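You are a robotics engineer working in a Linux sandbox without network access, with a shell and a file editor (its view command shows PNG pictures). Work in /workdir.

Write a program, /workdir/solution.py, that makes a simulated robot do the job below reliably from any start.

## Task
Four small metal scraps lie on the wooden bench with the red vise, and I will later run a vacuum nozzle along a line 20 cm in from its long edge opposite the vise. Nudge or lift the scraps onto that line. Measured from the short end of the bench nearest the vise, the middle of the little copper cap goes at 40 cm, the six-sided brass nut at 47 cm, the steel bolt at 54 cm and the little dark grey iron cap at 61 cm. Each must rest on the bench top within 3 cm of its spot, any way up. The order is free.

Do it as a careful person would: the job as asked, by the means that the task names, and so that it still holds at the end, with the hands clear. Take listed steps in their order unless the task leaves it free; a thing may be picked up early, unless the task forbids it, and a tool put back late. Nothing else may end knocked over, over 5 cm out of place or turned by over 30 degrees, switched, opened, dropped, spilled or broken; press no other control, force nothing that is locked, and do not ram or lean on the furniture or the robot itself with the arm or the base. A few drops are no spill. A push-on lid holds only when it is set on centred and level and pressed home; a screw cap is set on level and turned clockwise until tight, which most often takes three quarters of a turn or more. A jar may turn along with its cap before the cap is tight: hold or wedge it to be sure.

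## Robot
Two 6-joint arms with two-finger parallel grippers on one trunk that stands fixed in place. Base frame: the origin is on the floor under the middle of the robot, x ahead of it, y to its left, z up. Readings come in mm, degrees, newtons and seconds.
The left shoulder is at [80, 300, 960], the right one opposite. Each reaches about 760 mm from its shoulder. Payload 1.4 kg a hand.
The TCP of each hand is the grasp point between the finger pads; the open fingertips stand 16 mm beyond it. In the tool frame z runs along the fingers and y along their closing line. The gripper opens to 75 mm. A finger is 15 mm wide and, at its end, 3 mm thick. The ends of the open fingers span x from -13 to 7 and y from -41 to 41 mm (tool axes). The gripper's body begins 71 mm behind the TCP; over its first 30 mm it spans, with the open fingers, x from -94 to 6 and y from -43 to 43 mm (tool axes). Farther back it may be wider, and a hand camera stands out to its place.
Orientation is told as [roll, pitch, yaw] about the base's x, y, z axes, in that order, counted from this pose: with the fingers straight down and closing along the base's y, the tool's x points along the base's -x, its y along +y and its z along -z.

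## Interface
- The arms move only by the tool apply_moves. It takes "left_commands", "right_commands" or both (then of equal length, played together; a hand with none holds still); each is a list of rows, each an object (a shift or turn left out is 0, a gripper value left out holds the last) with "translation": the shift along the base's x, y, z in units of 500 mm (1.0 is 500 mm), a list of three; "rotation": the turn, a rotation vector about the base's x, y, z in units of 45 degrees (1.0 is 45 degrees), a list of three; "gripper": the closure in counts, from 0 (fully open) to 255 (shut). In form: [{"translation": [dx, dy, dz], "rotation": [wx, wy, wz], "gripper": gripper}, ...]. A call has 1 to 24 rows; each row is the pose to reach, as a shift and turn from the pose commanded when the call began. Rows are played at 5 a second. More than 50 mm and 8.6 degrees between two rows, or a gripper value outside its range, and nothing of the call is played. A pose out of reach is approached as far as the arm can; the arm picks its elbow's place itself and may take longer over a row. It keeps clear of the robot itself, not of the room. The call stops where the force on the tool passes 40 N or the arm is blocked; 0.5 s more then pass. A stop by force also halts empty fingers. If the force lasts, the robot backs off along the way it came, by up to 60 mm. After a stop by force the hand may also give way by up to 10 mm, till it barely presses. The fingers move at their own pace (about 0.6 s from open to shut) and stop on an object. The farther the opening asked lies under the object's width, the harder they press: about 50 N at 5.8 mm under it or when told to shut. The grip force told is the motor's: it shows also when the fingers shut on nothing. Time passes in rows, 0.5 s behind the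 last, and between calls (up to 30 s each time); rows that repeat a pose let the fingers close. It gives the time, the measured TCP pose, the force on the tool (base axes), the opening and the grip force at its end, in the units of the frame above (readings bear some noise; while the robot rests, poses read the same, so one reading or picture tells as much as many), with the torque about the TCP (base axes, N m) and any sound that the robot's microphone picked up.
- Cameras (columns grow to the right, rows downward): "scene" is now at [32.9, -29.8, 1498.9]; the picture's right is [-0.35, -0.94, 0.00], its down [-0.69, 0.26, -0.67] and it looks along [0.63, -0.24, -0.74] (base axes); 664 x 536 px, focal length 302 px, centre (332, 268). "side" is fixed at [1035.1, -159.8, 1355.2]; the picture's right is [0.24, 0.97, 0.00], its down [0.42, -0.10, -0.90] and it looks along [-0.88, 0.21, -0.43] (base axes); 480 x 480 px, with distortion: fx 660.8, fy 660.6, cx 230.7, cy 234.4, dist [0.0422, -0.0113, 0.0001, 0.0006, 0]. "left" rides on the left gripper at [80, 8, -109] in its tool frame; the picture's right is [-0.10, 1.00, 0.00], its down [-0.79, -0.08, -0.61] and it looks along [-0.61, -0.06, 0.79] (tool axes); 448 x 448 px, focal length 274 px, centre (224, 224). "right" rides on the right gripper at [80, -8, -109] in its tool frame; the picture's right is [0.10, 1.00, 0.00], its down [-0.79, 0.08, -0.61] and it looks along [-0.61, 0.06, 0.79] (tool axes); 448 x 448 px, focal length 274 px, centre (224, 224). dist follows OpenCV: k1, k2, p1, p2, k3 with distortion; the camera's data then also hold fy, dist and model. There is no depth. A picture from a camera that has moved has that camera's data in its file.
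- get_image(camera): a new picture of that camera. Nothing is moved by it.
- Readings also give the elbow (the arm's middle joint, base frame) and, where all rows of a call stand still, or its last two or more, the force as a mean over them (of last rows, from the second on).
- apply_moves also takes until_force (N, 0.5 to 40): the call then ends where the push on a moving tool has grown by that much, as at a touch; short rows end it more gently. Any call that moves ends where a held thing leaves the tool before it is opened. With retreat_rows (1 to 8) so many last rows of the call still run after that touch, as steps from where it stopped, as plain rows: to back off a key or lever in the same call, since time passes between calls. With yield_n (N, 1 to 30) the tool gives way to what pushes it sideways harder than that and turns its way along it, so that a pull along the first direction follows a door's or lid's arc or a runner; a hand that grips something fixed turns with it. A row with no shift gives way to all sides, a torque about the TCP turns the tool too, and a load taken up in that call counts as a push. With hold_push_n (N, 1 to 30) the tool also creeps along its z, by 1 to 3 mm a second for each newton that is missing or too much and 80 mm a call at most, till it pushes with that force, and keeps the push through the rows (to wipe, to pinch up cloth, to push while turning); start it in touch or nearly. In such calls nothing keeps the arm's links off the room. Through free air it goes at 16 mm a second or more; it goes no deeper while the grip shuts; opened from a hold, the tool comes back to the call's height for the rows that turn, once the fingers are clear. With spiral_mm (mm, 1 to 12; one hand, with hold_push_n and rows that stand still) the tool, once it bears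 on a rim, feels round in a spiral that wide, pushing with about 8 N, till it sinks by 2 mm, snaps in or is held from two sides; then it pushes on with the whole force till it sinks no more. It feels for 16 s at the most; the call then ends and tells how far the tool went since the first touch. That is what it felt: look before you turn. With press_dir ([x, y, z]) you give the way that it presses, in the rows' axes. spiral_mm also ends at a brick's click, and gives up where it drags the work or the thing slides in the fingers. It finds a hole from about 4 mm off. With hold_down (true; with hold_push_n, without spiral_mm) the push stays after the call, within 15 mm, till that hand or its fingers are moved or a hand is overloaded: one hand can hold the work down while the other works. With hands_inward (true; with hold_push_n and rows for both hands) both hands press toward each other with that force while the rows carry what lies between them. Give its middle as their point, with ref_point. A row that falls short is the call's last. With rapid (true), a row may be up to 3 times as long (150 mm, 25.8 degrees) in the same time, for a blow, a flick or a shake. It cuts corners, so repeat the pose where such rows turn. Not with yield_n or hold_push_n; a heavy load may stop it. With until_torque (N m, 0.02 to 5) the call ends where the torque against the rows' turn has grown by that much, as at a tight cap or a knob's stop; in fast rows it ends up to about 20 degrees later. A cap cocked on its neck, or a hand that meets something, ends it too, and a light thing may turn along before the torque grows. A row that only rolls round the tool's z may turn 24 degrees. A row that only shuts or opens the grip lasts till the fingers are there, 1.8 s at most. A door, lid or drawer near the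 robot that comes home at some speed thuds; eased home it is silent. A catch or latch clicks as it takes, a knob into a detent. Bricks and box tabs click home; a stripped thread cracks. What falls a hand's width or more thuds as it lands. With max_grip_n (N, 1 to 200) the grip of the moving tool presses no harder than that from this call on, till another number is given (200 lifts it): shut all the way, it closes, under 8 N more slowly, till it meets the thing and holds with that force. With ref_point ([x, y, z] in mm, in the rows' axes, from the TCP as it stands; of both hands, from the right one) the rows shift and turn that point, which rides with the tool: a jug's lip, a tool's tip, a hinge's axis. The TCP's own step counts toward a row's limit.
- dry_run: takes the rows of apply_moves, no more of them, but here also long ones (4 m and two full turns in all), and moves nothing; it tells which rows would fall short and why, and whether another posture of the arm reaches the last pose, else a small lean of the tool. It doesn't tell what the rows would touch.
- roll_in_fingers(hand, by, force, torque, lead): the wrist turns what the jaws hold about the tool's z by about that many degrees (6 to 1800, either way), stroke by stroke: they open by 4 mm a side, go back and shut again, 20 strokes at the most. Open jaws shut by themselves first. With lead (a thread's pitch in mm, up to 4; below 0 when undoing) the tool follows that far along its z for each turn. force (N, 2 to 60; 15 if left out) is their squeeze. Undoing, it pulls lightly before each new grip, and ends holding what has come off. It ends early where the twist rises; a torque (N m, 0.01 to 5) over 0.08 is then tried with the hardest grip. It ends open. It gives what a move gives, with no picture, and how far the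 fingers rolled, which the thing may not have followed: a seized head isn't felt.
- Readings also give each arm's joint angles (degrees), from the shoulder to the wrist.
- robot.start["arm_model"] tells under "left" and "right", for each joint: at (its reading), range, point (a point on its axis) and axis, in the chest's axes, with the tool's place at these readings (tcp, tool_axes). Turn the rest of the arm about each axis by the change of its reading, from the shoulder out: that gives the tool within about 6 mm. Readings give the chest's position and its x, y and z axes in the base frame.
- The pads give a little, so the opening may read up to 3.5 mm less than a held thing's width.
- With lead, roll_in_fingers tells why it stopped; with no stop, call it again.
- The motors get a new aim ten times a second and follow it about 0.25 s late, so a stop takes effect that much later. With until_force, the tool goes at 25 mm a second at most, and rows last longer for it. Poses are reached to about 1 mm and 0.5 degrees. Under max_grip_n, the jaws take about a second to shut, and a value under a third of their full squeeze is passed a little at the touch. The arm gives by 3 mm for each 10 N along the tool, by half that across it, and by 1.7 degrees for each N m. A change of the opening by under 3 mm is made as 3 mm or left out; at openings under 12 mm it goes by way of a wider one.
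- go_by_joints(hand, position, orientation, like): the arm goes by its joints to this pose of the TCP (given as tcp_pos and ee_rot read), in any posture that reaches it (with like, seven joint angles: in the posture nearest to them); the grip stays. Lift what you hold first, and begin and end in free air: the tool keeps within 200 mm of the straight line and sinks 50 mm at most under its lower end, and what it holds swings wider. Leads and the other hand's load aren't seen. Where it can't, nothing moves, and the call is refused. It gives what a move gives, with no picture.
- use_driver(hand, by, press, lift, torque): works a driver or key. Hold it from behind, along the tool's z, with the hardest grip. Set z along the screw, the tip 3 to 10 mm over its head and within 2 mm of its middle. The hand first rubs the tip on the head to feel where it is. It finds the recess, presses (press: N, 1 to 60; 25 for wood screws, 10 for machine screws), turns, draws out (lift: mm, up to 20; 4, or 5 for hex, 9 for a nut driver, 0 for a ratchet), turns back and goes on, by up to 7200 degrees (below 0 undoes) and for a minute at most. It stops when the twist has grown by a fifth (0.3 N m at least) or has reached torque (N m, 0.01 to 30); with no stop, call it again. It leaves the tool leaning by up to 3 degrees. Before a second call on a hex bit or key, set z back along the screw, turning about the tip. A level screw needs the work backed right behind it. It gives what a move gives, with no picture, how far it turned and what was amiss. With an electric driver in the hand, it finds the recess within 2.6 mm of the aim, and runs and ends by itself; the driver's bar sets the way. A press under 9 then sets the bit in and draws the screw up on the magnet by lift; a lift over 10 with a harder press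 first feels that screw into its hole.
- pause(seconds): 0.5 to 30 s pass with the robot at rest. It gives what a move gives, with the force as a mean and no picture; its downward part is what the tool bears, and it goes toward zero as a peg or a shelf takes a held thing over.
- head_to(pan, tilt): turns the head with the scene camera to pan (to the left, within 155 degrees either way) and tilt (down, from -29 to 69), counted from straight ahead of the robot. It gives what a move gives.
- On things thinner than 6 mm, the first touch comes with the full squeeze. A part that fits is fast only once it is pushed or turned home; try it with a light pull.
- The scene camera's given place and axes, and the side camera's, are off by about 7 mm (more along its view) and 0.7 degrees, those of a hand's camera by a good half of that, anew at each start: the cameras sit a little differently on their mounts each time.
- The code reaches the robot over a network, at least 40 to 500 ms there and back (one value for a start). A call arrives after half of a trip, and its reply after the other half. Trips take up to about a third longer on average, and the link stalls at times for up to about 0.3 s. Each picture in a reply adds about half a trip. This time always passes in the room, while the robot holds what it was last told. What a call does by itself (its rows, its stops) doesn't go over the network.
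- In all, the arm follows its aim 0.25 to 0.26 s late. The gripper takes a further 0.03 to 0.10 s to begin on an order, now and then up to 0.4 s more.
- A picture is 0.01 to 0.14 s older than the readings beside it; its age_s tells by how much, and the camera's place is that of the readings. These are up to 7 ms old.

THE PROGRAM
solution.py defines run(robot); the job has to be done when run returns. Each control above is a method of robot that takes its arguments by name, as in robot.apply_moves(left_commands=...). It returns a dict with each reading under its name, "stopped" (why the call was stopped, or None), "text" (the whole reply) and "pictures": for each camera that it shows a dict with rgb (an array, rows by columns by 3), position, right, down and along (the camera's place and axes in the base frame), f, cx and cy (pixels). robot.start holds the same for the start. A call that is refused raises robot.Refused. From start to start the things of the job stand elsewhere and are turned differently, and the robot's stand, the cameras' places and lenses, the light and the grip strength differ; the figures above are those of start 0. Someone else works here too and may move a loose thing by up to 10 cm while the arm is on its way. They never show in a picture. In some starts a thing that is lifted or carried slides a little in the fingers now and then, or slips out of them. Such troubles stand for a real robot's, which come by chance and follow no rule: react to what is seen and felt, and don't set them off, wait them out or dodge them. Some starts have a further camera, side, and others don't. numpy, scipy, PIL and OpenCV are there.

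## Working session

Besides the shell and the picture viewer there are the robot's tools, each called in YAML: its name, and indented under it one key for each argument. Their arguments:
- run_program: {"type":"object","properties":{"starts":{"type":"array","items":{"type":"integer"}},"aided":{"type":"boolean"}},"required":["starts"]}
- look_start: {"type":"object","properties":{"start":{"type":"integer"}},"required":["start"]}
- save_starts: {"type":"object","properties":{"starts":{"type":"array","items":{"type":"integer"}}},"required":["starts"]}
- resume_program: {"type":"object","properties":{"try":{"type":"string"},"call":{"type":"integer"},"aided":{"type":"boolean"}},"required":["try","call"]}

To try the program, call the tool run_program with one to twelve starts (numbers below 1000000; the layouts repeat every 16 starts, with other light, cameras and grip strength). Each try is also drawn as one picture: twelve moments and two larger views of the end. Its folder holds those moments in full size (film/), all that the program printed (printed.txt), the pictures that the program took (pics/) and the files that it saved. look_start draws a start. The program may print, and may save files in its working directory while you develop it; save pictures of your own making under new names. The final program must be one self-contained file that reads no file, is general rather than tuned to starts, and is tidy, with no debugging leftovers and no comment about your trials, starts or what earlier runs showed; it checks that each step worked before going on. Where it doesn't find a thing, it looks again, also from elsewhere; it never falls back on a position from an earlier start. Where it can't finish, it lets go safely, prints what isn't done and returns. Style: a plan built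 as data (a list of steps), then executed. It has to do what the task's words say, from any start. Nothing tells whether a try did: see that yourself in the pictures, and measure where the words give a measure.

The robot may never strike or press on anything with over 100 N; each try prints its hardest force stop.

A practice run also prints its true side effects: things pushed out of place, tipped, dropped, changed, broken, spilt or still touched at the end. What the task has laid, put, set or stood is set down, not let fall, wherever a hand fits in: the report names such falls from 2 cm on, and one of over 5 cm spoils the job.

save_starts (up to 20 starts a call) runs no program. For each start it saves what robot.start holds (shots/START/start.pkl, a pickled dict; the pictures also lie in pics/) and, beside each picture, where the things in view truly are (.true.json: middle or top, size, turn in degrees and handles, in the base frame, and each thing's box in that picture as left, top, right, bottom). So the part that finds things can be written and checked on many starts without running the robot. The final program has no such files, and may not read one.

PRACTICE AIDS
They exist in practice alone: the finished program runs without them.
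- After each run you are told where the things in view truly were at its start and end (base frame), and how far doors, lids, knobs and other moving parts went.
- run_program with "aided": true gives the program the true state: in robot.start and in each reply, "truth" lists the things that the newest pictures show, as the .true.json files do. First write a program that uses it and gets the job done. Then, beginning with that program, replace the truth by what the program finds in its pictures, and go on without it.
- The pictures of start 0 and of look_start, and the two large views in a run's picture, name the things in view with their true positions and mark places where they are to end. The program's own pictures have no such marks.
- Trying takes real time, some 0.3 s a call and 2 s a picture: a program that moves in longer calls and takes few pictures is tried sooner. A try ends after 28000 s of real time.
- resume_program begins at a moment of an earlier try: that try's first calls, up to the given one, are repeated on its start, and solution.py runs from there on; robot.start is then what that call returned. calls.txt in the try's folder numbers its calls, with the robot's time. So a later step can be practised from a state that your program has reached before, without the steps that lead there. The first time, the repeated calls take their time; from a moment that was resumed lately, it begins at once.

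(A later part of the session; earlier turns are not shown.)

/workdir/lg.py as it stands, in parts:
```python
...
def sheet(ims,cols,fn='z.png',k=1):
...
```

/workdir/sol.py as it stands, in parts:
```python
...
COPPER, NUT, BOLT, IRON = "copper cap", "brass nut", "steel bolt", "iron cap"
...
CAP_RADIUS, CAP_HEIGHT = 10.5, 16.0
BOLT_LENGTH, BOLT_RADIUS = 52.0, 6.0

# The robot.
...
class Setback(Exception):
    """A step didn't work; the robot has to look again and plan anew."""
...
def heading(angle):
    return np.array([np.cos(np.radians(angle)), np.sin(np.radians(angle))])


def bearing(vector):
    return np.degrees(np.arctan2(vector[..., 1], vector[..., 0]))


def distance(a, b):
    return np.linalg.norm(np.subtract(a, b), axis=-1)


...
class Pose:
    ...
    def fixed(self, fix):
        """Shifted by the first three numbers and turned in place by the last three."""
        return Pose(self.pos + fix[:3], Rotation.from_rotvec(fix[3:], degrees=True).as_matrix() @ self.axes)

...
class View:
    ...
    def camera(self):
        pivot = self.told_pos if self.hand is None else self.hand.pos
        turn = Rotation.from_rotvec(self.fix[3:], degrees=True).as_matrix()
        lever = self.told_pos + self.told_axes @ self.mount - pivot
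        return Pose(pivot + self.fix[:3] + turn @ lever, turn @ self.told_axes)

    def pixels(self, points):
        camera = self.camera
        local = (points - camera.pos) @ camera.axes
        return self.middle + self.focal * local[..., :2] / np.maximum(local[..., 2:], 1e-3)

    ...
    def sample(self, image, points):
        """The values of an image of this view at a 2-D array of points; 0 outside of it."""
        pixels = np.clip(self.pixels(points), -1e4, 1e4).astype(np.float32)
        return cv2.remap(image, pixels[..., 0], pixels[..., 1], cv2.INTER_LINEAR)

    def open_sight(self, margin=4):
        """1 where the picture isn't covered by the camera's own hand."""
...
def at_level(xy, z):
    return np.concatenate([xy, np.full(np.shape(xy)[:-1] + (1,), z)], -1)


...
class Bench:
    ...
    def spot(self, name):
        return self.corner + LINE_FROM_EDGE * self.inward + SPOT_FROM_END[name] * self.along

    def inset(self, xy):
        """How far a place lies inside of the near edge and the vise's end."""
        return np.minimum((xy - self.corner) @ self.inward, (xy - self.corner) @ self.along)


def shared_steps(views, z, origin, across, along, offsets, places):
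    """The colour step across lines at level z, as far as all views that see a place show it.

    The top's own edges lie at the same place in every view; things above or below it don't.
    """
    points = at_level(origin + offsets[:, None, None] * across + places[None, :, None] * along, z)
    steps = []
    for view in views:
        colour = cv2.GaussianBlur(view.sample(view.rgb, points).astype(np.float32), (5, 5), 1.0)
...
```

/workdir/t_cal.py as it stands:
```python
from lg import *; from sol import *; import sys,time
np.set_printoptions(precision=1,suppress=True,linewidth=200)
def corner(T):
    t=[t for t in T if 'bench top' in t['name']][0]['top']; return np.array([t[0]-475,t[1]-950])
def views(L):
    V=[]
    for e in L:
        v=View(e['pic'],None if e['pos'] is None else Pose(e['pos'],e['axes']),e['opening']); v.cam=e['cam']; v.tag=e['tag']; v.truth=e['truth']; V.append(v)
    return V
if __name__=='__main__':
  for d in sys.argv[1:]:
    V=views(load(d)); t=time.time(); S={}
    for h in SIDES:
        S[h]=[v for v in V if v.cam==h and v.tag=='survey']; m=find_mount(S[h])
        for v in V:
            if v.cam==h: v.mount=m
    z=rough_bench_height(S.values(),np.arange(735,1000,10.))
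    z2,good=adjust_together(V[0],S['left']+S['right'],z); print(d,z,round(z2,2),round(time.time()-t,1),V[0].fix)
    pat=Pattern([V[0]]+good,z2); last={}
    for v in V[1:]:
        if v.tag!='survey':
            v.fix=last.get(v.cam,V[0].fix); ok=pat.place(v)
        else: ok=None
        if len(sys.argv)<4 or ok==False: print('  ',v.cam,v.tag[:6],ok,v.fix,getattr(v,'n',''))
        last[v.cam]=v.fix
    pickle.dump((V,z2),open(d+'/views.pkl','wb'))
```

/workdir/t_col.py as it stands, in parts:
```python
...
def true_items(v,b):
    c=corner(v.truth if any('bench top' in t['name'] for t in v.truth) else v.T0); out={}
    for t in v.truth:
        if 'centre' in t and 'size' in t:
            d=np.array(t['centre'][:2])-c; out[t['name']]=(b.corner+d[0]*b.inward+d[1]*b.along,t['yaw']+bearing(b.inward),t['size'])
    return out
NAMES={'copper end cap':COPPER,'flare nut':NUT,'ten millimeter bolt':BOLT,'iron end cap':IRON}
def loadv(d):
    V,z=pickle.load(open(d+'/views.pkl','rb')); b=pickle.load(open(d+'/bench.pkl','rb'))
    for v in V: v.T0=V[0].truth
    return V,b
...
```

View /workdir/z.png

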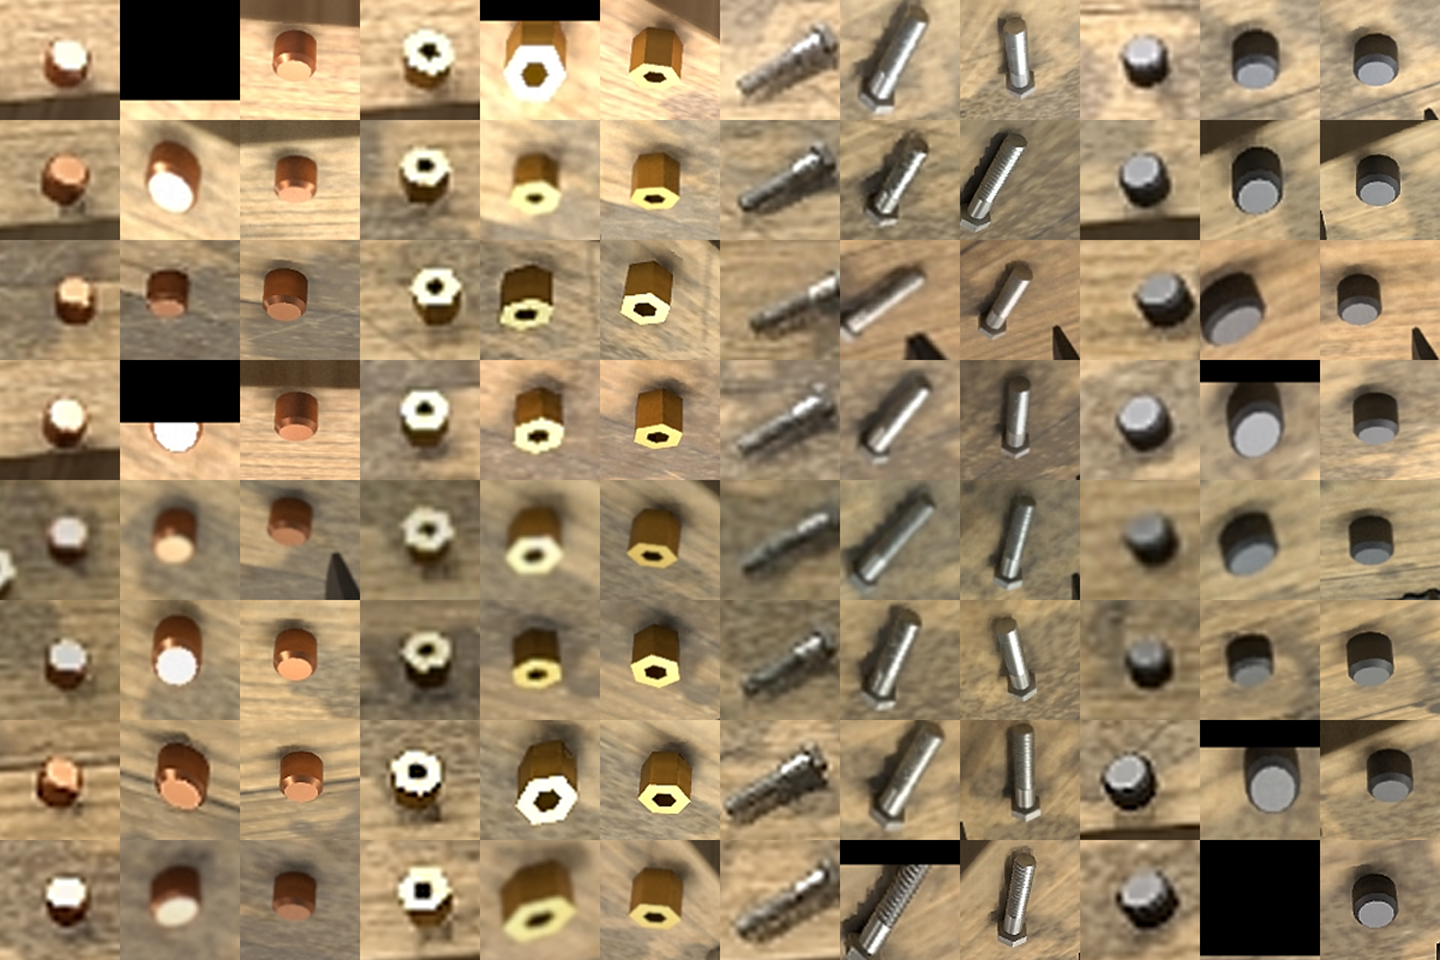

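```bash
cd /workdir && cat core_motion.py core_view.py core_bench.py core_see.py > sol.py && cat > v7.py <<'E'
from t_col import *
ims=[]
for d in sorted(glob.glob('runs/006_*')):
    V,b=loadv(d)
    for v in V:
        if v.tag in NAMES:
            P=v.hand; T=P.fixed(v.fix)
            def ang(A):
                z=A[:,2]; y=A[:,1]; return np.array([bearing(y)-90,np.degrees(np.arcsin(np.hypot(A[2,0],0))),np.degrees(np.arcsin(y[2]))])
            print(d[9:],v.cam[0],v.tag[:4],ang(P.axes),'err yaw,tilt,roll',ang(T.axes)-ang(P.axes),'shift',v.fix[:3]-V[0].fix[:3]*0) if d[-1] in '07' else 0
    S=[v for v in V if v.tag in('scene','survey')]
    for i in (0,5,6,7):
        v=S[i]; P=np.r_[b.corner+185*b.inward+198*b.along,b.z+60]; u=v.pixels(P); k=170/(260*v.focal/distance(P,v.camera.pos))
        M=np.array([[k,0,85-k*u[0]],[0,k,85-k*u[1]]])
        ims.append(cv2.warpAffine(v.rgb,M,(170,170),flags=cv2.INTER_CUBIC))
sheet(ims,8,k=1.1)
E
python v7.py
```

```text
start0 l ten  [-61.3  39.1  -0.4] err yaw,tilt,roll [-1.4  2.1 -1.5] shift [-2.1  2.6  1.9]
start0 l ten  [-61.2  40.1  -0.2] err yaw,tilt,roll [-1.1  2.  -1.5] shift [-0.9  4.9  2. ]
start0 l iron [-24.3  19.4  -0.3] err yaw,tilt,roll [-0.5  1.2 -3.1] shift [-1.  -0.1  1. ]
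start0 l iron [-24.2  20.5  -0.3] err yaw,tilt,roll [-0.5  1.1 -3.1] shift [-0.8  0.4  1.2]
start0 r copp [-4.3 30.8  0.3] err yaw,tilt,roll [ 1.3  0.6 -0.9] shift [-1.5  0.9  1.1]
start0 r copp [-4.6 29.7 -0.2] err yaw,tilt,roll [ 1.3  0.6 -0.9] shift [-1.4  0.5  0.9]
start0 r flar [28.3 40.7  0.2] err yaw,tilt,roll [ 1.1  0.5 -1.7] shift [-1.5 -1.4  0.5]
start0 r flar [27.9 39.2 -0.1] err yaw,tilt,roll [ 1.   0.5 -1.6] shift [-1.  -2.   0.6]
start110 l ten  [-60.3  29.5  -0.1] err yaw,tilt,roll [-0.8 -2.5 -2.9] shift [-0.5 10.1  0.1]
start110 l ten  [-60.6  29.5  -0.2] err yaw,tilt,roll [-0.5 -2.6 -2.9] shift [ 1.5 13.2 -0.4]
start110 l iron [-20.8  19.8  -0.2] err yaw,tilt,roll [-0.7 -3.2 -1.9] shift [-2.   5.5  2.7]
start110 l iron [-20.5  19.8   0.2] err yaw,tilt,roll [-0.5 -3.4 -1.9] shift [-2.7  7.3  1.8]
start110 r copp [-15.5  40.8   0.5] err yaw,tilt,roll [ 0.3 -3.5 -0.3] shift [-3.4 -1.9 -0.8]
start110 r copp [-15.1  39.7   0.4] err yaw,tilt,roll [ 0.3 -3.8 -0.1] shift [-3.1 -2.2 -0.4]
start110 r flar [27.1 40.1 -0.2] err yaw,tilt,roll [ 0.3 -3.4  1.1] shift [-2.7 -7.8 -2. ]
start110 r flar [26.7 39.7  0. ] err yaw,tilt,roll [ 0.4 -3.4  1. ] shift [-2.2 -8.1 -1.8]
start127 l ten  [-37.7  39.8   0. ] err yaw,tilt,roll [-0.2 -5.4 -2.9] shift [-14.3   3.  -16.2]
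start127 l ten  [-37.9  39.4  -0.3] err yaw,tilt,roll [ 0.  -5.6 -3. ] shift [-15.    6.6 -16.8]
start127 l iron [ 1.6 29.9  0.1] err yaw,tilt,roll [-1.1 -5.1 -0.1] shift [-0.8 -8.1 -7. ]
start127 l iron [ 1.5 29.6  0.1] err yaw,tilt,roll [-1.  -5.2 -0.1] shift [-0.9 -8.2 -6.6]
start127 r copp [ 3.  40.9  0.5] err yaw,tilt,roll [ 0.2  1.9 -0.2] shift [-6.6  2.3  7.6]
start127 r copp [ 3.7 39.4 -0.5] err yaw,tilt,roll [ 0.1  1.8 -0.3] shift [-6.1  1.6  7. ]
start127 r flar [39.  30.5 -0.1] err yaw,tilt,roll [ 0.2  1.8 -1.6] shift [-4.4  2.5  6. ]
start127 r flar [39.4 29.9  0.2] err yaw,tilt,roll [ 0.2  1.8 -1.7] shift [-4.5  1.9  6.3]
start37 l ten  [-43.4  19.8  -0.1] err yaw,tilt,roll [ 0.2 -3.4 -1. ] shift [-1.5  3.   1.4]
start37 l ten  [-43.7  20.    0. ] err yaw,tilt,roll [ 0.4 -3.4 -1. ] shift [-0.3  5.8  1.4]
start37 l iron [-3.9 40.1  0.1] err yaw,tilt,roll [-0.1 -3.4 -0.1] shift [-1.9 -1.4 -3.8]
start37 l iron [-4.  39.9  0.1] err yaw,tilt,roll [-0.  -3.3 -0. ] shift [-2.6 -1.1 -3.6]
start37 r copp [ 4.2 29.8 -0.5] err yaw,tilt,roll [ 1.3 -0.3 -4.3] shift [-2.4 -2.5  2.6]
start37 r copp [ 4.4 29.4 -0.1] err yaw,tilt,roll [ 1.4 -0.4 -4.2] shift [-1.9 -2.5  2.9]
start37 r flar [35.5 40.4 -0.1] err yaw,tilt,roll [ 0.6 -1.8 -3.8] shift [-0.2 -4.2  0. ]
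start37 r flar [35.2 39.7 -0.2] err yaw,tilt,roll [ 0.6 -1.8 -3.8] shift [-0.2 -3.5 -0.1]
```

View /workdir/z.png

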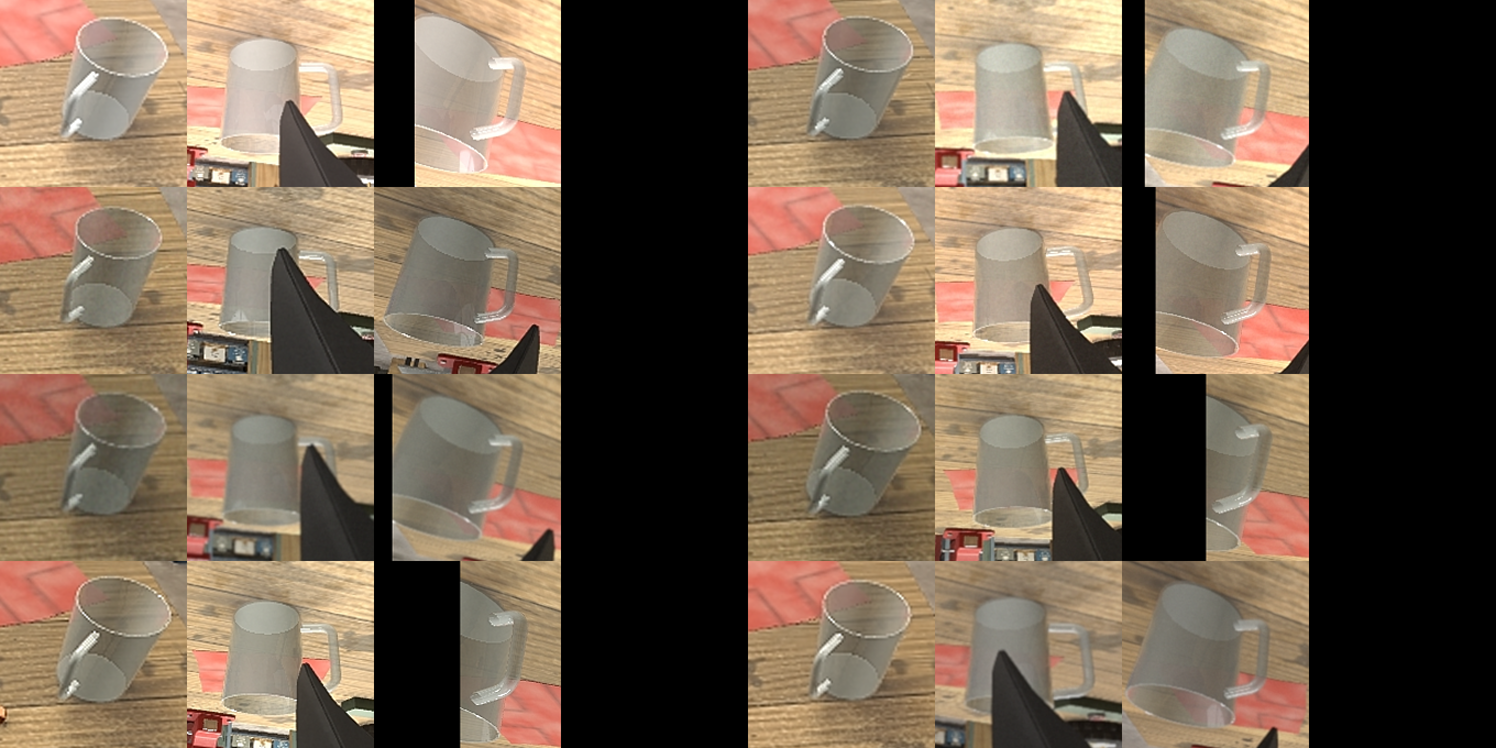

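```bash
cd /workdir && cat > core_see.py <<'E'


# ---------------------------------------------------------------- things on the bench

@dataclass
class Scrap:
    """Where a scrap lies; `yaw` matters for the bolt only."""
    name: str
    xy: np.ndarray
    yaw: float = 0.0

    def balls(self, bench_z):
        """Middles of balls of CAP_RADIUS that cover it."""
        shifts = np.linspace(-20, 20, 5) if self.name == BOLT else np.zeros(1)
        return at_level(self.xy + shifts[:, None] * heading(self.yaw), bench_z + CAP_HEIGHT / 2)


def ramp(values, low, high):
    return np.clip((values - low) / (high - low), 0.0, 1.0)


class Sight:
    """A placed view, with each pixel rated (0 to 1) for how it differs from the bench's wood."""

    def __init__(self, view, bench):
        self.view = view
        ground = view.ground(np.stack(np.indices(view.rgb.shape[:2])[::-1], -1), bench.z)
        on_top = (bench.inset(ground) > 2.0) & (view.open_sight() > 0)
        near = on_top & (distance(ground, bench.spot(NUT)) < 400)
        if near.sum() < 2000:
            raise Setback("a camera doesn't see the bench")
        logs = np.log(cv2.GaussianBlur(view.rgb.astype(np.float32), (0, 0), 0.7) + 8)
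        wood = near & (view.rgb.max(2) < 250)
        logs -= np.median(logs[wood if wood.sum() > 2000 else near], axis=0)
        redness, yellowness, light = logs[..., 0] - logs[..., 1], logs[..., 1] - logs[..., 2], logs.mean(2)
        window = int(40 * view.focal / np.median(distance(at_level(ground[near], bench.z), view.camera.pos)))
        coded = np.clip(128 + 60 * np.where(on_top, light, 0), 0, 255).astype(np.uint8)
        light -= (cv2.medianBlur(coded, 2 * window + 1) - 128.0) / 60
        hue = redness - 0.45 * yellowness
        copper = ramp(hue, 0.07, 0.15) * ramp(redness, 0.05, 0.15)
        brass = ramp(-hue, 0.02, 0.10) * ramp(yellowness, 0.1, 0.25)
        steel = np.maximum(ramp(-yellowness, 0.10, 0.20), ramp(-light, 0.35, 0.8)) * (1 - np.maximum(copper, brass))
        solid = np.max([copper, brass, steel, ramp(light, 0.2, 0.45)], axis=0)
        murky = np.maximum(solid, ramp(-cv2.GaussianBlur(yellowness, (0, 0), 1.5), 0.03, 0.11))
        self.on_top = on_top.astype(np.float32)
        self.colours = (np.dstack([copper, brass, steel, solid]) * on_top[..., None]).astype(np.float32)
        self.murky = (murky * on_top).astype(np.float32)


def find_clutter(sights, bench):
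    """Points that fill all that stands on the near half of the bench: the columns under what
    every camera sees covered, even by something see-through."""
    cell = 6.0
    inward, along = np.meshgrid(np.arange(3.0, 480.0, cell), np.arange(3.0, 1100.0, cell), indexing="ij")
    xy = bench.corner + inward[..., None] * bench.inward + along[..., None] * bench.along
    covers = [cv2.dilate(sight.murky, np.ones((3, 3))) for sight in sights]
    heights = np.zeros(xy.shape[:2])
    for height in np.arange(10.0, 190.0, 8.0):
        points = at_level(xy, bench.z + height)
        seen = np.array([sight.view.sample(sight.on_top, points) > 0.99 for sight in sights])
        cover = np.array([sight.view.sample(image, points) for sight, image in zip(sights, covers)])
        against = np.sum(seen * (1 - cover), axis=0)
        heights[(seen.sum(0) >= 3) & seen[0] & (cover[0] > 0.3) & (against < 0.2 * seen.sum(0))] = height
    return heights, xy
E
cat core_motion.py core_view.py core_bench.py core_see.py > sol.py && cat > v8.py <<'E'
from t_col import *
ims=[]
for d in sorted(glob.glob('runs/006_*')):
    V,b=loadv(d); t=time.time()
    S=[Sight(v,b) for v in V if v.tag in('scene','survey')]; t1=time.time()
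    H,xy=find_clutter(S,b); print(t1-t,time.time()-t1)
    im=cv2.applyColorMap((H*1.35).astype(np.uint8),cv2.COLORMAP_TURBO)[...,::-1]
    ims.append(cv2.resize(im[::-1,::-1],None,fx=3.5,fy=3,interpolation=cv2.INTER_NEAREST))
sheet(ims,2)
E
python v8.py
```

```text
0.37993431091308594 0.18130803108215332
0.3724226951599121 0.17421674728393555
0.30709004402160645 0.17377018928527832
0.31356239318847656 0.17114925384521484
0.31888556480407715 0.16852211952209473
0.33411455154418945 0.17482447624206543
0.3174865245819092 0.17232561111450195
0.31719136238098145 0.17072033882141113
```

View /workdir/z.png

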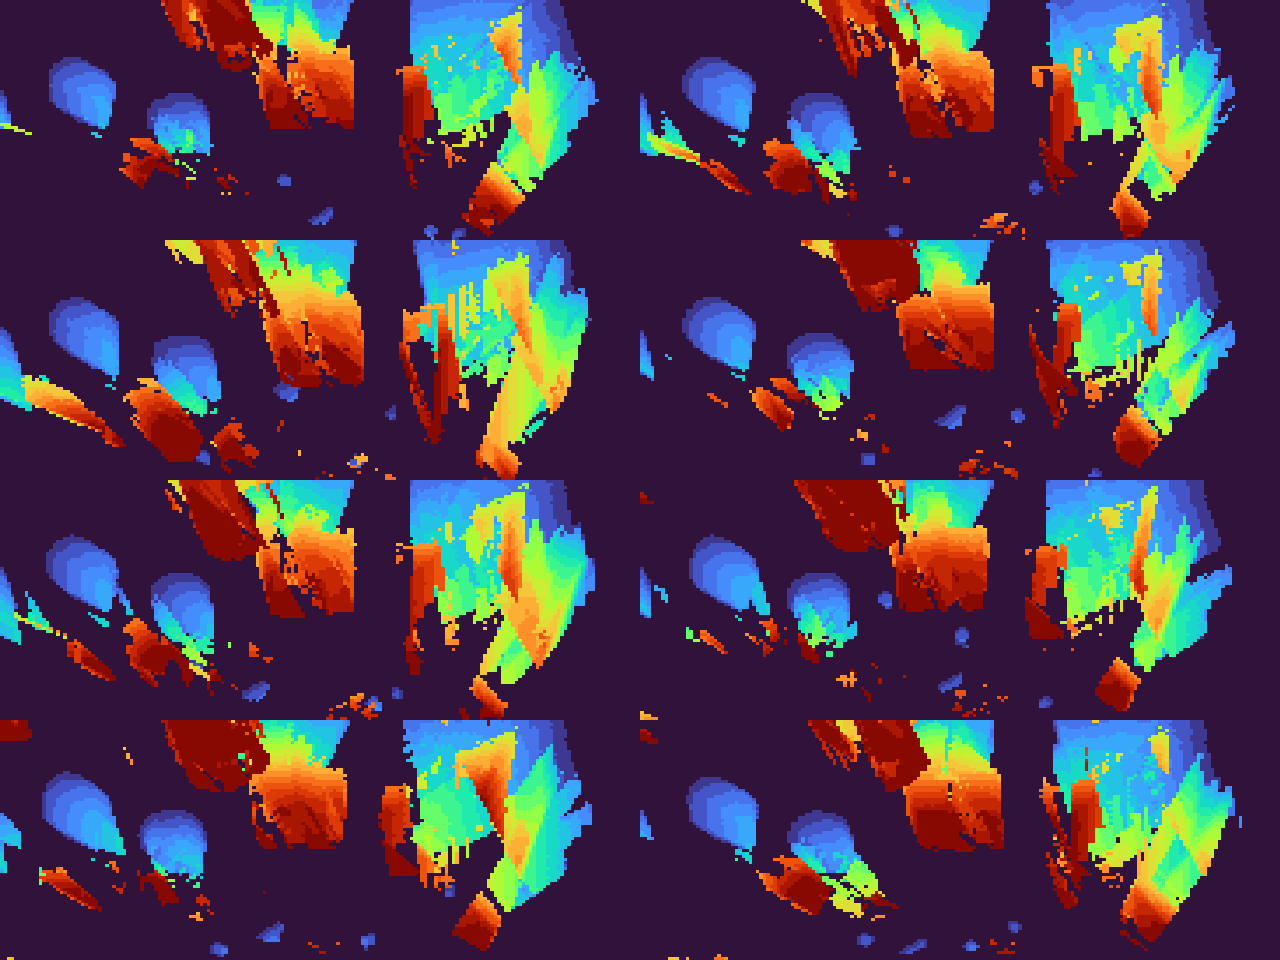

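```bash
cd /workdir && cat > v8.py <<'E'
from t_col import *
ims=[]
for d in sorted(glob.glob('runs/006_*'))[::2]+['runs/005_start1']:
    V,b=loadv(d); t=time.time()
    S=[Sight(v,b) for v in V if v.tag in('scene','survey')]; t1=time.time()
    cell=4.
    inward, along = np.meshgrid(np.arange(3.0, 400.0, cell), np.arange(3.0, 900.0, cell), indexing="ij")
    xy = b.corner + inward[..., None] * b.inward + along[..., None] * b.along
    C=[]
    for h in np.arange(4,160,8.):
        P=at_level(xy,b.z+h)
        seen=np.array([s.view.sample(s.on_top,P)>.99 for s in S]); c=np.array([s.view.sample(s.murky,P) for s in S])
        m=(c*seen).sum(0)/np.maximum(seen.sum(0),1); C.append(np.minimum(m,np.where(seen[0],cv2.dilate(c[0],np.ones((3,3))),0)+.3))
    C=np.array(C); H=8*np.cumprod(C>.55,0).sum(0)
    for M in (C[0]*255,C[8]*255,H*1.5):
        im=cv2.applyColorMap(M.astype(np.uint8),cv2.COLORMAP_TURBO)[...,::-1].copy()
        im=cv2.resize(im,None,fx=2,fy=2,interpolation=cv2.INTER_NEAREST)
        c=np.array([185,198])-25*heading(130); cv2.circle(im,(int(c[1]/2),int(c[0]/2)),26,(255,255,255)); e=c+103*heading(130); cv2.line(im,(int(c[1]/2),int(c[0]/2)),(int(e[1]/2),int(e[0]/2)),(255,255,255))
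        ims.append(im[::-1,::-1])
sheet(ims,3)
E
python v8.py
```

```text
(no output)
```

View /workdir/z.png

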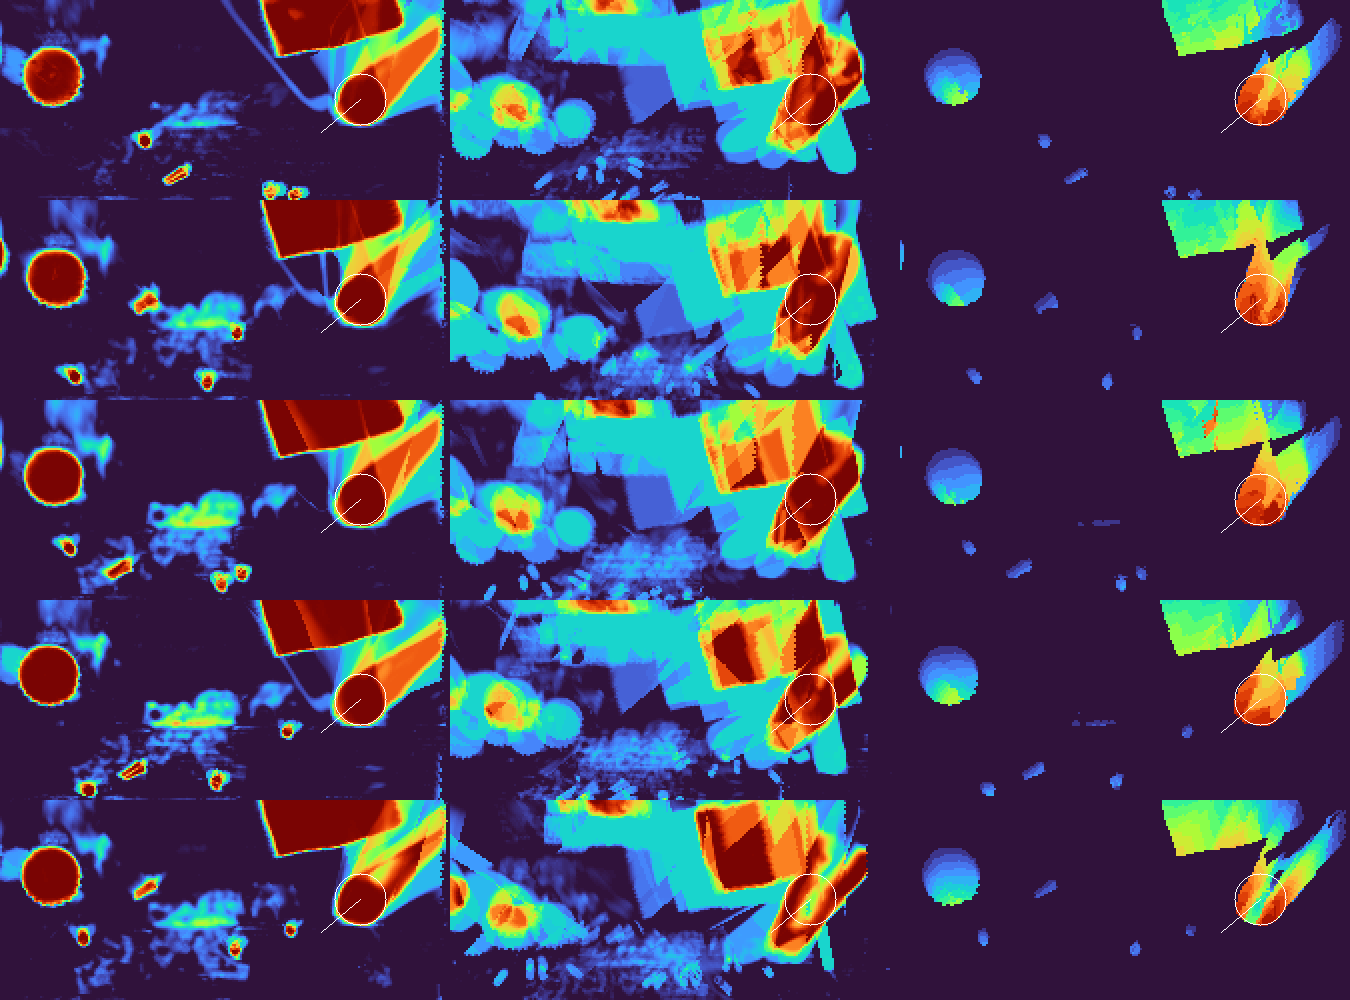

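```bash
cd /workdir && python - <<'E'
s=open('core_see.py').read()
s=s[:s.index('class Sight:')]+'''class Sight:
    """A placed view, with each pixel rated from 0 to 1 for how coppery, brassy and steely it is
    beside the bench's wood, and for whether anything at all covers the wood there."""

    def __init__(self, view, bench):
        ground = view.ground(np.stack(np.indices(view.rgb.shape[:2])[::-1], -1), bench.z)
        on_top = (bench.inset(ground) > 2.0) & (view.open_sight() > 0)
        near = on_top & (distance(ground, bench.spot(NUT)) < 400)
        if near.sum() < 2000:
            raise Setback("a camera doesn't see the bench")
        logs = np.log(cv2.GaussianBlur(view.rgb.astype(np.float32), (0, 0), 0.7) + 8)
        wood = near & (view.rgb.max(2) < 250)
        logs -= np.median(logs[wood if wood.sum() > 2000 else near], axis=0)
        redness, yellowness, light = logs[..., 0] - logs[..., 1], logs[..., 1] - logs[..., 2], logs.mean(2)
        window = int(40 * view.focal / np.median(distance(at_level(ground[near], bench.z), view.camera.pos)))
        coded = np.clip(128 + 60 * np.where(on_top, light, 0), 0, 255).astype(np.uint8)
        light -= (cv2.medianBlur(coded, 2 * window + 1) - 128.0) / 60
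        hue = redness - 0.45 * yellowness
        copper = ramp(hue, 0.07, 0.15) * ramp(redness, 0.05, 0.15)
        brass = ramp(-hue, 0.02, 0.10) * ramp(yellowness, 0.1, 0.25)
        plain = np.max([ramp(-yellowness, 0.10, 0.20), ramp(-light, 0.35, 0.8), ramp(light, 0.2, 0.45)], axis=0)
        misty = ramp(-cv2.GaussianBlur(yellowness, (0, 0), 1.5), 0.03, 0.11)
        ratings = [copper, brass, plain * (1 - np.maximum(copper, brass)), np.max([copper, brass, plain, misty], axis=0)]
        self.view, self.on_top = view, on_top.astype(np.float32)
        self.ratings = (np.dstack(ratings) * on_top[..., None]).astype(np.float32)


def mean_ratings(sights, points):
    """The four ratings at a grid of points, as a mean over the cameras that see each point."""
    seen = sum(sight.view.sample(sight.on_top, points) for sight in sights)
    return sum(sight.view.sample(sight.ratings, points) for sight in sights) / np.maximum(seen, 1.0)[..., None]


def disc(radius):
    """A round mask; the radius is in cells."""
    return np.hypot(*np.indices((2 * int(radius) + 1,) * 2) - int(radius)) <= radius


def find_clutter(sights, bench):
    """Points that fill the large things on the bench: columns that stand on the top and look
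    covered from all sides."""
    cell, layer = 5.0, 10.0
    xy = bench.grid(cell)
    standing = ndimage.binary_opening(mean_ratings(sights, at_level(xy, bench.z + 4))[..., 3] > 0.85, disc(20 / cell))
    points = []
    for height in np.arange(layer / 2, 200.0, layer):
        points.append(at_level(xy[standing], bench.z + height))
        above = at_level(xy, bench.z + height + layer)
        standing &= mean_ratings(sights, above)[..., 3] > 0.55
        standing &= cv2.dilate(mean_ratings(sights[:1], above)[..., 3], np.ones((3, 3))) > 0.25
    return np.vstack(points)


def patch_mean(image, cell, yaw, along, across):
    """For each cell, the mean over a turned rectangle whose extents from the cell are given in mm."""
    offsets = cell * (np.stack(np.indices((31, 31)), -1) - 15)
    kernel = np.ones((31, 31))
    for way, (low, high) in ((heading(yaw), along), (heading(yaw + 90), across)):
        kernel *= ramp(offsets @ way, low - cell / 2, low + cell / 2) - ramp(offsets @ way, high - cell / 2, high + cell / 2)
    return cv2.filter2D(image, -1, kernel / kernel.sum())


def likeness(name, ratings, cell):
    """How much each cell looks like the middle of a scrap, for each yaw in BOLT_YAWS if that matters."""
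    colour = np.ascontiguousarray(ratings[..., COLOUR_OF[name]])
    if name != BOLT:
        around = [patch_mean(colour, cell, yaw, (19, 27), (-5, 5)) for yaw in range(0, 360, 30)]
        return (patch_mean(colour, cell, 0, (-8, 8), (-8, 8)) - np.sort(around, axis=0)[-3])[None]
    return np.array([np.min([patch_mean(colour, cell, yaw, (low, low + 16), (-4, 4)) for low in (-24, -8, 8)], axis=0)
                     - np.max([patch_mean(colour, cell, yaw, (-20, 20), side) for side in ((-18, -12), (12, 18))], axis=0)
                     for yaw in BOLT_YAWS])


def find_scraps(sights, bench, clutter):
    """The scraps that show, the most telling ones first; each hides its place from the later ones."""
    cell = 2.0
    xy = bench.grid(cell)
    points = at_level(xy, bench.z + CAP_HEIGHT / 2)
    ratings = mean_ratings(sights, points)
    free = clutter.query(points, distance_upper_bound=20.0)[0] > 10.0
    scraps = {}
    for name in (COPPER, NUT, BOLT, IRON):
        scores = likeness(name, ratings, cell) * free
        turn, row, col = np.unravel_index(scores.argmax(), scores.shape)
        DBG.append((name,scores.max(),(scores*(distance(xy,xy[row,col])>35)).max()))
        if scores.max() > LEAST_LIKENESS:
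            scraps[name] = Scrap(name, xy[row, col], bench.yaw_of(BOLT_YAWS[turn]))
            taken = cKDTree(scraps[name].balls(bench.z)).query(points)[0] < CAP_RADIUS + 5
            ratings[taken], free[taken] = 0.0, False
    return scraps
DBG=[]
'''
open('core_see.py','w').write(s)
s=open('core_bench.py').read()
s=s.replace('''        return np.minimum((xy - self.corner) @ self.inward, (xy - self.corner) @ self.along)
''','''        return np.minimum((xy - self.corner) @ self.inward, (xy - self.corner) @ self.along)

    def grid(self, cell):
        """Places all over the part of the top that the arms can get near; rows run inward, columns along."""
        steps = np.stack(np.meshgrid(np.arange(-10.0, 420.0, cell), np.arange(0.0, 1100.0, cell), indexing="ij"), -1)
        return self.corner + steps @ [self.inward, self.along]

    def yaw_of(self, grid_yaw):
        """The yaw of a way that is counted from the grid's rows toward its columns."""
        return bearing(heading(grid_yaw) @ [self.inward, self.along])
''')
open('core_bench.py','w').write(s)
s=open('core_motion.py').read()
s=s.replace('''BOLT_LENGTH, BOLT_RADIUS = 52.0, 6.0
''','''BOLT_LENGTH, BOLT_RADIUS = 52.0, 5.0
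BOLT_YAWS = np.arange(0.0, 180.0, 10.0)
COLOUR_OF = {COPPER: 0, NUT: 1, BOLT: 2, IRON: 2}
LEAST_LIKENESS = 0.2
''')
open('core_motion.py','w').write(s)
E
cat core_motion.py core_view.py core_bench.py core_see.py > sol.py && cat > t_det.py <<'E'
from t_col import *
for d in sorted(glob.glob('runs/006_*'))+['runs/005_start1','runs/005_start10']:
  V,b=loadv(d)
  A=[Sight(v,b) for v in V if v.tag in('scene','survey')]; it=true_items(V[0],b)
  for nm,S in (('all',A),('AB',[A[i] for i in (0,1,2,5,6)]),('BD',[A[i] for i in (0,2,4,6,8)]),('sc',A[:1])) if len(A)==9 else (('all',A),):
    t=time.time(); C=find_clutter(S if nm!='sc' else A,b); DBG.clear(); R=find_scraps(S,b,cKDTree(C))
    o=''
    for (k,n),g in zip(NAMES.items(),DBG):
        o+=' | %.2f %.2f '%g[1:]+(str(R[n].xy-it[k][0])+(' %d'%((R[n].yaw-it[k][1]+90)%180-90) if n==BOLT else '') if n in R else 'NONE')
    print(d[9:],nm,o,len(C),round(time.time()-t,1))
E
python t_det.py
```

```text
start0 all  | 0.71 0.27 [-4.  5.] | 0.52 0.02 [-1. -3.] | 0.55 0.16 [-6. -8.] 0 | 0.87 0.12 [-1. -4.] 12615 1.0
start0 AB  | 0.68 0.42 [-6.  3.] | 0.42 0.03 [-3. -5.] | 0.54 0.27 [-6. -8.] 0 | 0.84 0.11 [-3. -4.] 13687 0.8
start0 BD  | 0.69 0.14 [-6.  1.] | 0.42 0.03 [-1. -3.] | 0.55 0.30 [-4. -8.] 0 | 0.91 0.12 [-3. -4.] 16306 0.8
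start0 sc  | 0.52 0.41 [-8.  1.] | 0.16 0.00 NONE | 0.49 0.34 [-4. -8.] 0 | 0.94 0.37 [-5. -4.] 12615 0.9
start110 all  | 0.69 0.27 [-5.  0.] | 0.56 0.01 [-1. -2.] | 0.44 0.24 [-6. -2.] 0 | 0.90 0.18 [-1. -2.] 11112 0.9
start110 AB  | 0.64 0.46 [-5.  0.] | 0.61 0.05 [-3. -2.] | 0.48 0.23 [-4. -4.] 0 | 0.89 0.13 [ 1. -2.] 11393 0.8
start110 BD  | 0.72 0.18 [-5.  2.] | 0.62 0.00 [-5.  0.] | 0.49 0.39 [-8.  0.] 0 | 0.91 0.17 [-1. -2.] 16076 0.8
start110 sc  | 0.59 0.54 [-5.  0.] | 0.49 0.01 [-9. -2.] | 0.76 0.71 [ 210.2 -339.1] 20 | 0.96 0.78 [-1. -2.] 11112 0.9
start127 all  | 0.76 0.04 [-3. -6.] | 0.67 0.02 [-2.1 -9. ] | 0.45 0.43 [ -7.1 -13. ] 10 | 0.85 0.13 [ -2.1 -14. ] 13241 0.9
start127 AB  | 0.67 0.02 [-3. -6.] | 0.66 0.02 [-0.1 -9. ] | 0.46 0.28 [ -5.1 -13. ] 0 | 0.89 0.19 [ -2.1 -10. ] 13973 0.8
start127 BD  | 0.77 0.05 [-5. -6.] | 0.62 0.02 [ 1.9 -9. ] | 0.57 0.50 [-146.1  132. ] -80 | 0.67 0.41 [ 146.8 -167. ] 16216 0.8
start127 sc  | 0.53 0.00 [-9.  -5.9] | 0.51 0.02 [-10.1  -8.9] | 0.79 0.52 [  81.9 -437.6] 20 | 0.97 0.66 [ -4.1 -12. ] 13241 0.8
start19 all  | 0.55 0.32 [-4. -2.] | 0.59 0.01 [-3. -2.] | 0.55 0.20 [-5. -3.] -10 | 0.92 0.31 [-3. -2.] 11527 0.9
start19 AB  | 0.58 0.47 [222. 774.] | 0.58 0.02 [-5. -4.] | 0.50 0.32 [-5. -1.] -10 | 0.93 0.50 [-1. -4.] 12994 0.8
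start19 BD  | 0.42 0.19 [-6.  0.] | 0.57 0.01 [-5. -2.] | 0.57 0.43 [-5. -5.] 0 | 0.97 0.93 [-3. -2.] 14515 0.8
start19 sc  | 0.41 0.34 [254. 774.] | 0.35 0.01 [-9. -0.] | 0.70 0.43 [ 131. -395.] 10 | 0.97 0.93 [-5. -4.] 11527 0.8
start37 all  | 0.68 0.12 [-4. -5.] | 0.53 0.02 [-4. -6.] | 0.57 0.38 [-4. -4.] -10 | 0.87 0.26 [ 0. -5.] 13838 0.9
start37 AB  | 0.64 0.20 [-6. -7.] | 0.50 0.03 [-4. -4.] | 0.54 0.26 [-4. -4.] -10 | 0.88 0.27 [ 0. -5.] 15365 0.8
start37 BD  | 0.65 0.05 [-6. -3.] | 0.50 0.03 [-4. -4.] | 0.55 0.51 [-4. -6.] 0 | 0.88 0.28 [ 0. -5.] 17126 0.7
start37 sc  | 0.26 0.18 [-8. -3.] | 0.30 0.10 [-10.  -2.] | 0.55 0.43 [ 210. -492.] 10 | 0.89 0.68 [ 0. -5.] 13838 0.8
start55 all  | 0.56 0.18 [-7. -1.] | 0.68 0.02 [ 0. -4.] | 0.59 0.40 [-5. -3.] -10 | 0.82 0.19 [-3. -5.] 13561 0.9
start55 AB  | 0.51 0.23 [-7. -3.] | 0.64 0.05 [-4. -4.] | 0.54 0.33 [-5. -5.] -10 | 0.81 0.14 [-5. -3.] 14387 0.8
start55 BD  | 0.54 0.03 [-7. -1.] | 0.63 0.02 [ 2. -4.] | 0.57 0.55 [-5. -5.] 0 | 0.88 0.27 [-5. -5.] 17251 0.8
start55 sc  | 0.26 0.08 [-11.   -1.1] | 0.41 0.08 [-12.   -4.1] | 0.48 0.42 [ 245.9 -419.3] 50 | 0.92 0.62 [-1. -3.] 13561 0.8
start75 all  | 0.78 0.33 [-6.  3.] | 0.61 0.02 [-6.  2.] | 0.59 0.31 [-3. -2.] 0 | 0.92 0.23 [2. 4.] 13328 0.9
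start75 AB  | 0.76 0.37 [-6.  1.] | 0.57 0.03 [-6.  2.] | 0.61 0.25 [-3. -2.] 0 | 0.96 0.26 [2. 4.] 14121 0.8
start75 BD  | 0.80 0.40 [-6.  5.] | 0.58 0.03 [-6.  2.] | 0.59 0.29 [-3. -2.] 0 | 0.96 0.30 [2. 4.] 17010 0.8
start75 sc  | 0.79 0.72 [118. 773.] | 0.37 0.01 [-12.   4.] | 0.62 0.40 [-3. -2.] 0 | 0.98 0.71 [-2.  4.] 13328 0.9
start93 all  | 0.70 0.21 [-3. -6.] | 0.65 0.00 [-1. -6.] | 0.60 0.29 [-2. -6.] -10 | 0.91 0.16 [-1. -3.] 13023 0.9
start93 AB  | 0.63 0.31 [-5. -6.] | 0.54 0.02 [-0.9 -8. ] | 0.54 0.34 [-1.9 -8. ] -10 | 0.93 0.44 [ 1. -3.] 14353 0.8
start93 BD  | 0.69 0.15 [-5. -4.] | 0.56 0.01 [-1. -6.] | 0.57 0.55 [ 9.5 78.1] -80 | 0.67 0.50 [  -8.3 -101.1] 15543 0.8
start93 sc  | 0.37 0.17 [-9.  -4.1] | 0.17 0.01 NONE | 0.55 0.54 [-18.9 411.9] -60 | 0.96 0.70 [-3. -5.] 13023 0.9
start1 all  | 0.78 0.68 [-6.  -1.1] | 0.65 0.01 [-8.  -2.1] | 0.49 0.32 [-2.9 -6. ] 10 | 0.93 0.27 [-2. -0.] 13082 0.9
start1 AB  | 0.74 0.62 [-8.  -1.1] | 0.63 0.02 [-6.  -2.1] | 0.37 0.24 [-0.9 -8. ] 10 | 0.90 0.23 [-2. -0.] 13796 0.8
start1 BD  | 0.75 0.56 [-8.   0.9] | 0.61 0.02 [-6.  -2.1] | 0.49 0.37 [-2.9 -6. ] 10 | 0.93 0.27 [-2. -0.] 13872 0.8
start1 sc  | 0.86 0.55 [101.9 778.1] | 0.60 0.02 [-10.   -0.1] | 0.65 0.37 [  53.7 -449.5] 10 | 0.93 0.43 [-4. -2.] 13082 0.9
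start10 all  | 0.75 0.54 [-3. -2.] | 0.70 0.00 [ 1. -2.] | 0.52 0.51 [18. 74.] 80 | 0.54 0.41 [-13. -92.] 10660 0.9
start10 AB  | 0.63 0.54 [-5. -4.] | 0.63 0.01 [-1. -2.] | 0.43 0.42 [-6. -2.] 10 | 0.78 0.12 [-5. -2.] 9632 0.8
start10 BD  | 0.70 0.38 [-3. -2.] | 0.66 0.00 [ 1. -2.] | 0.51 0.44 [18. 74.] 80 | 0.51 0.31 [-13. -92.] 11248 0.8
start10 sc  | 0.72 0.27 [ 89. 758.] | 0.36 0.01 [-9. -2.] | 0.81 0.47 [  66. -444.] 20 | 0.84 0.66 [-5. -4.] 10660 0.9
```

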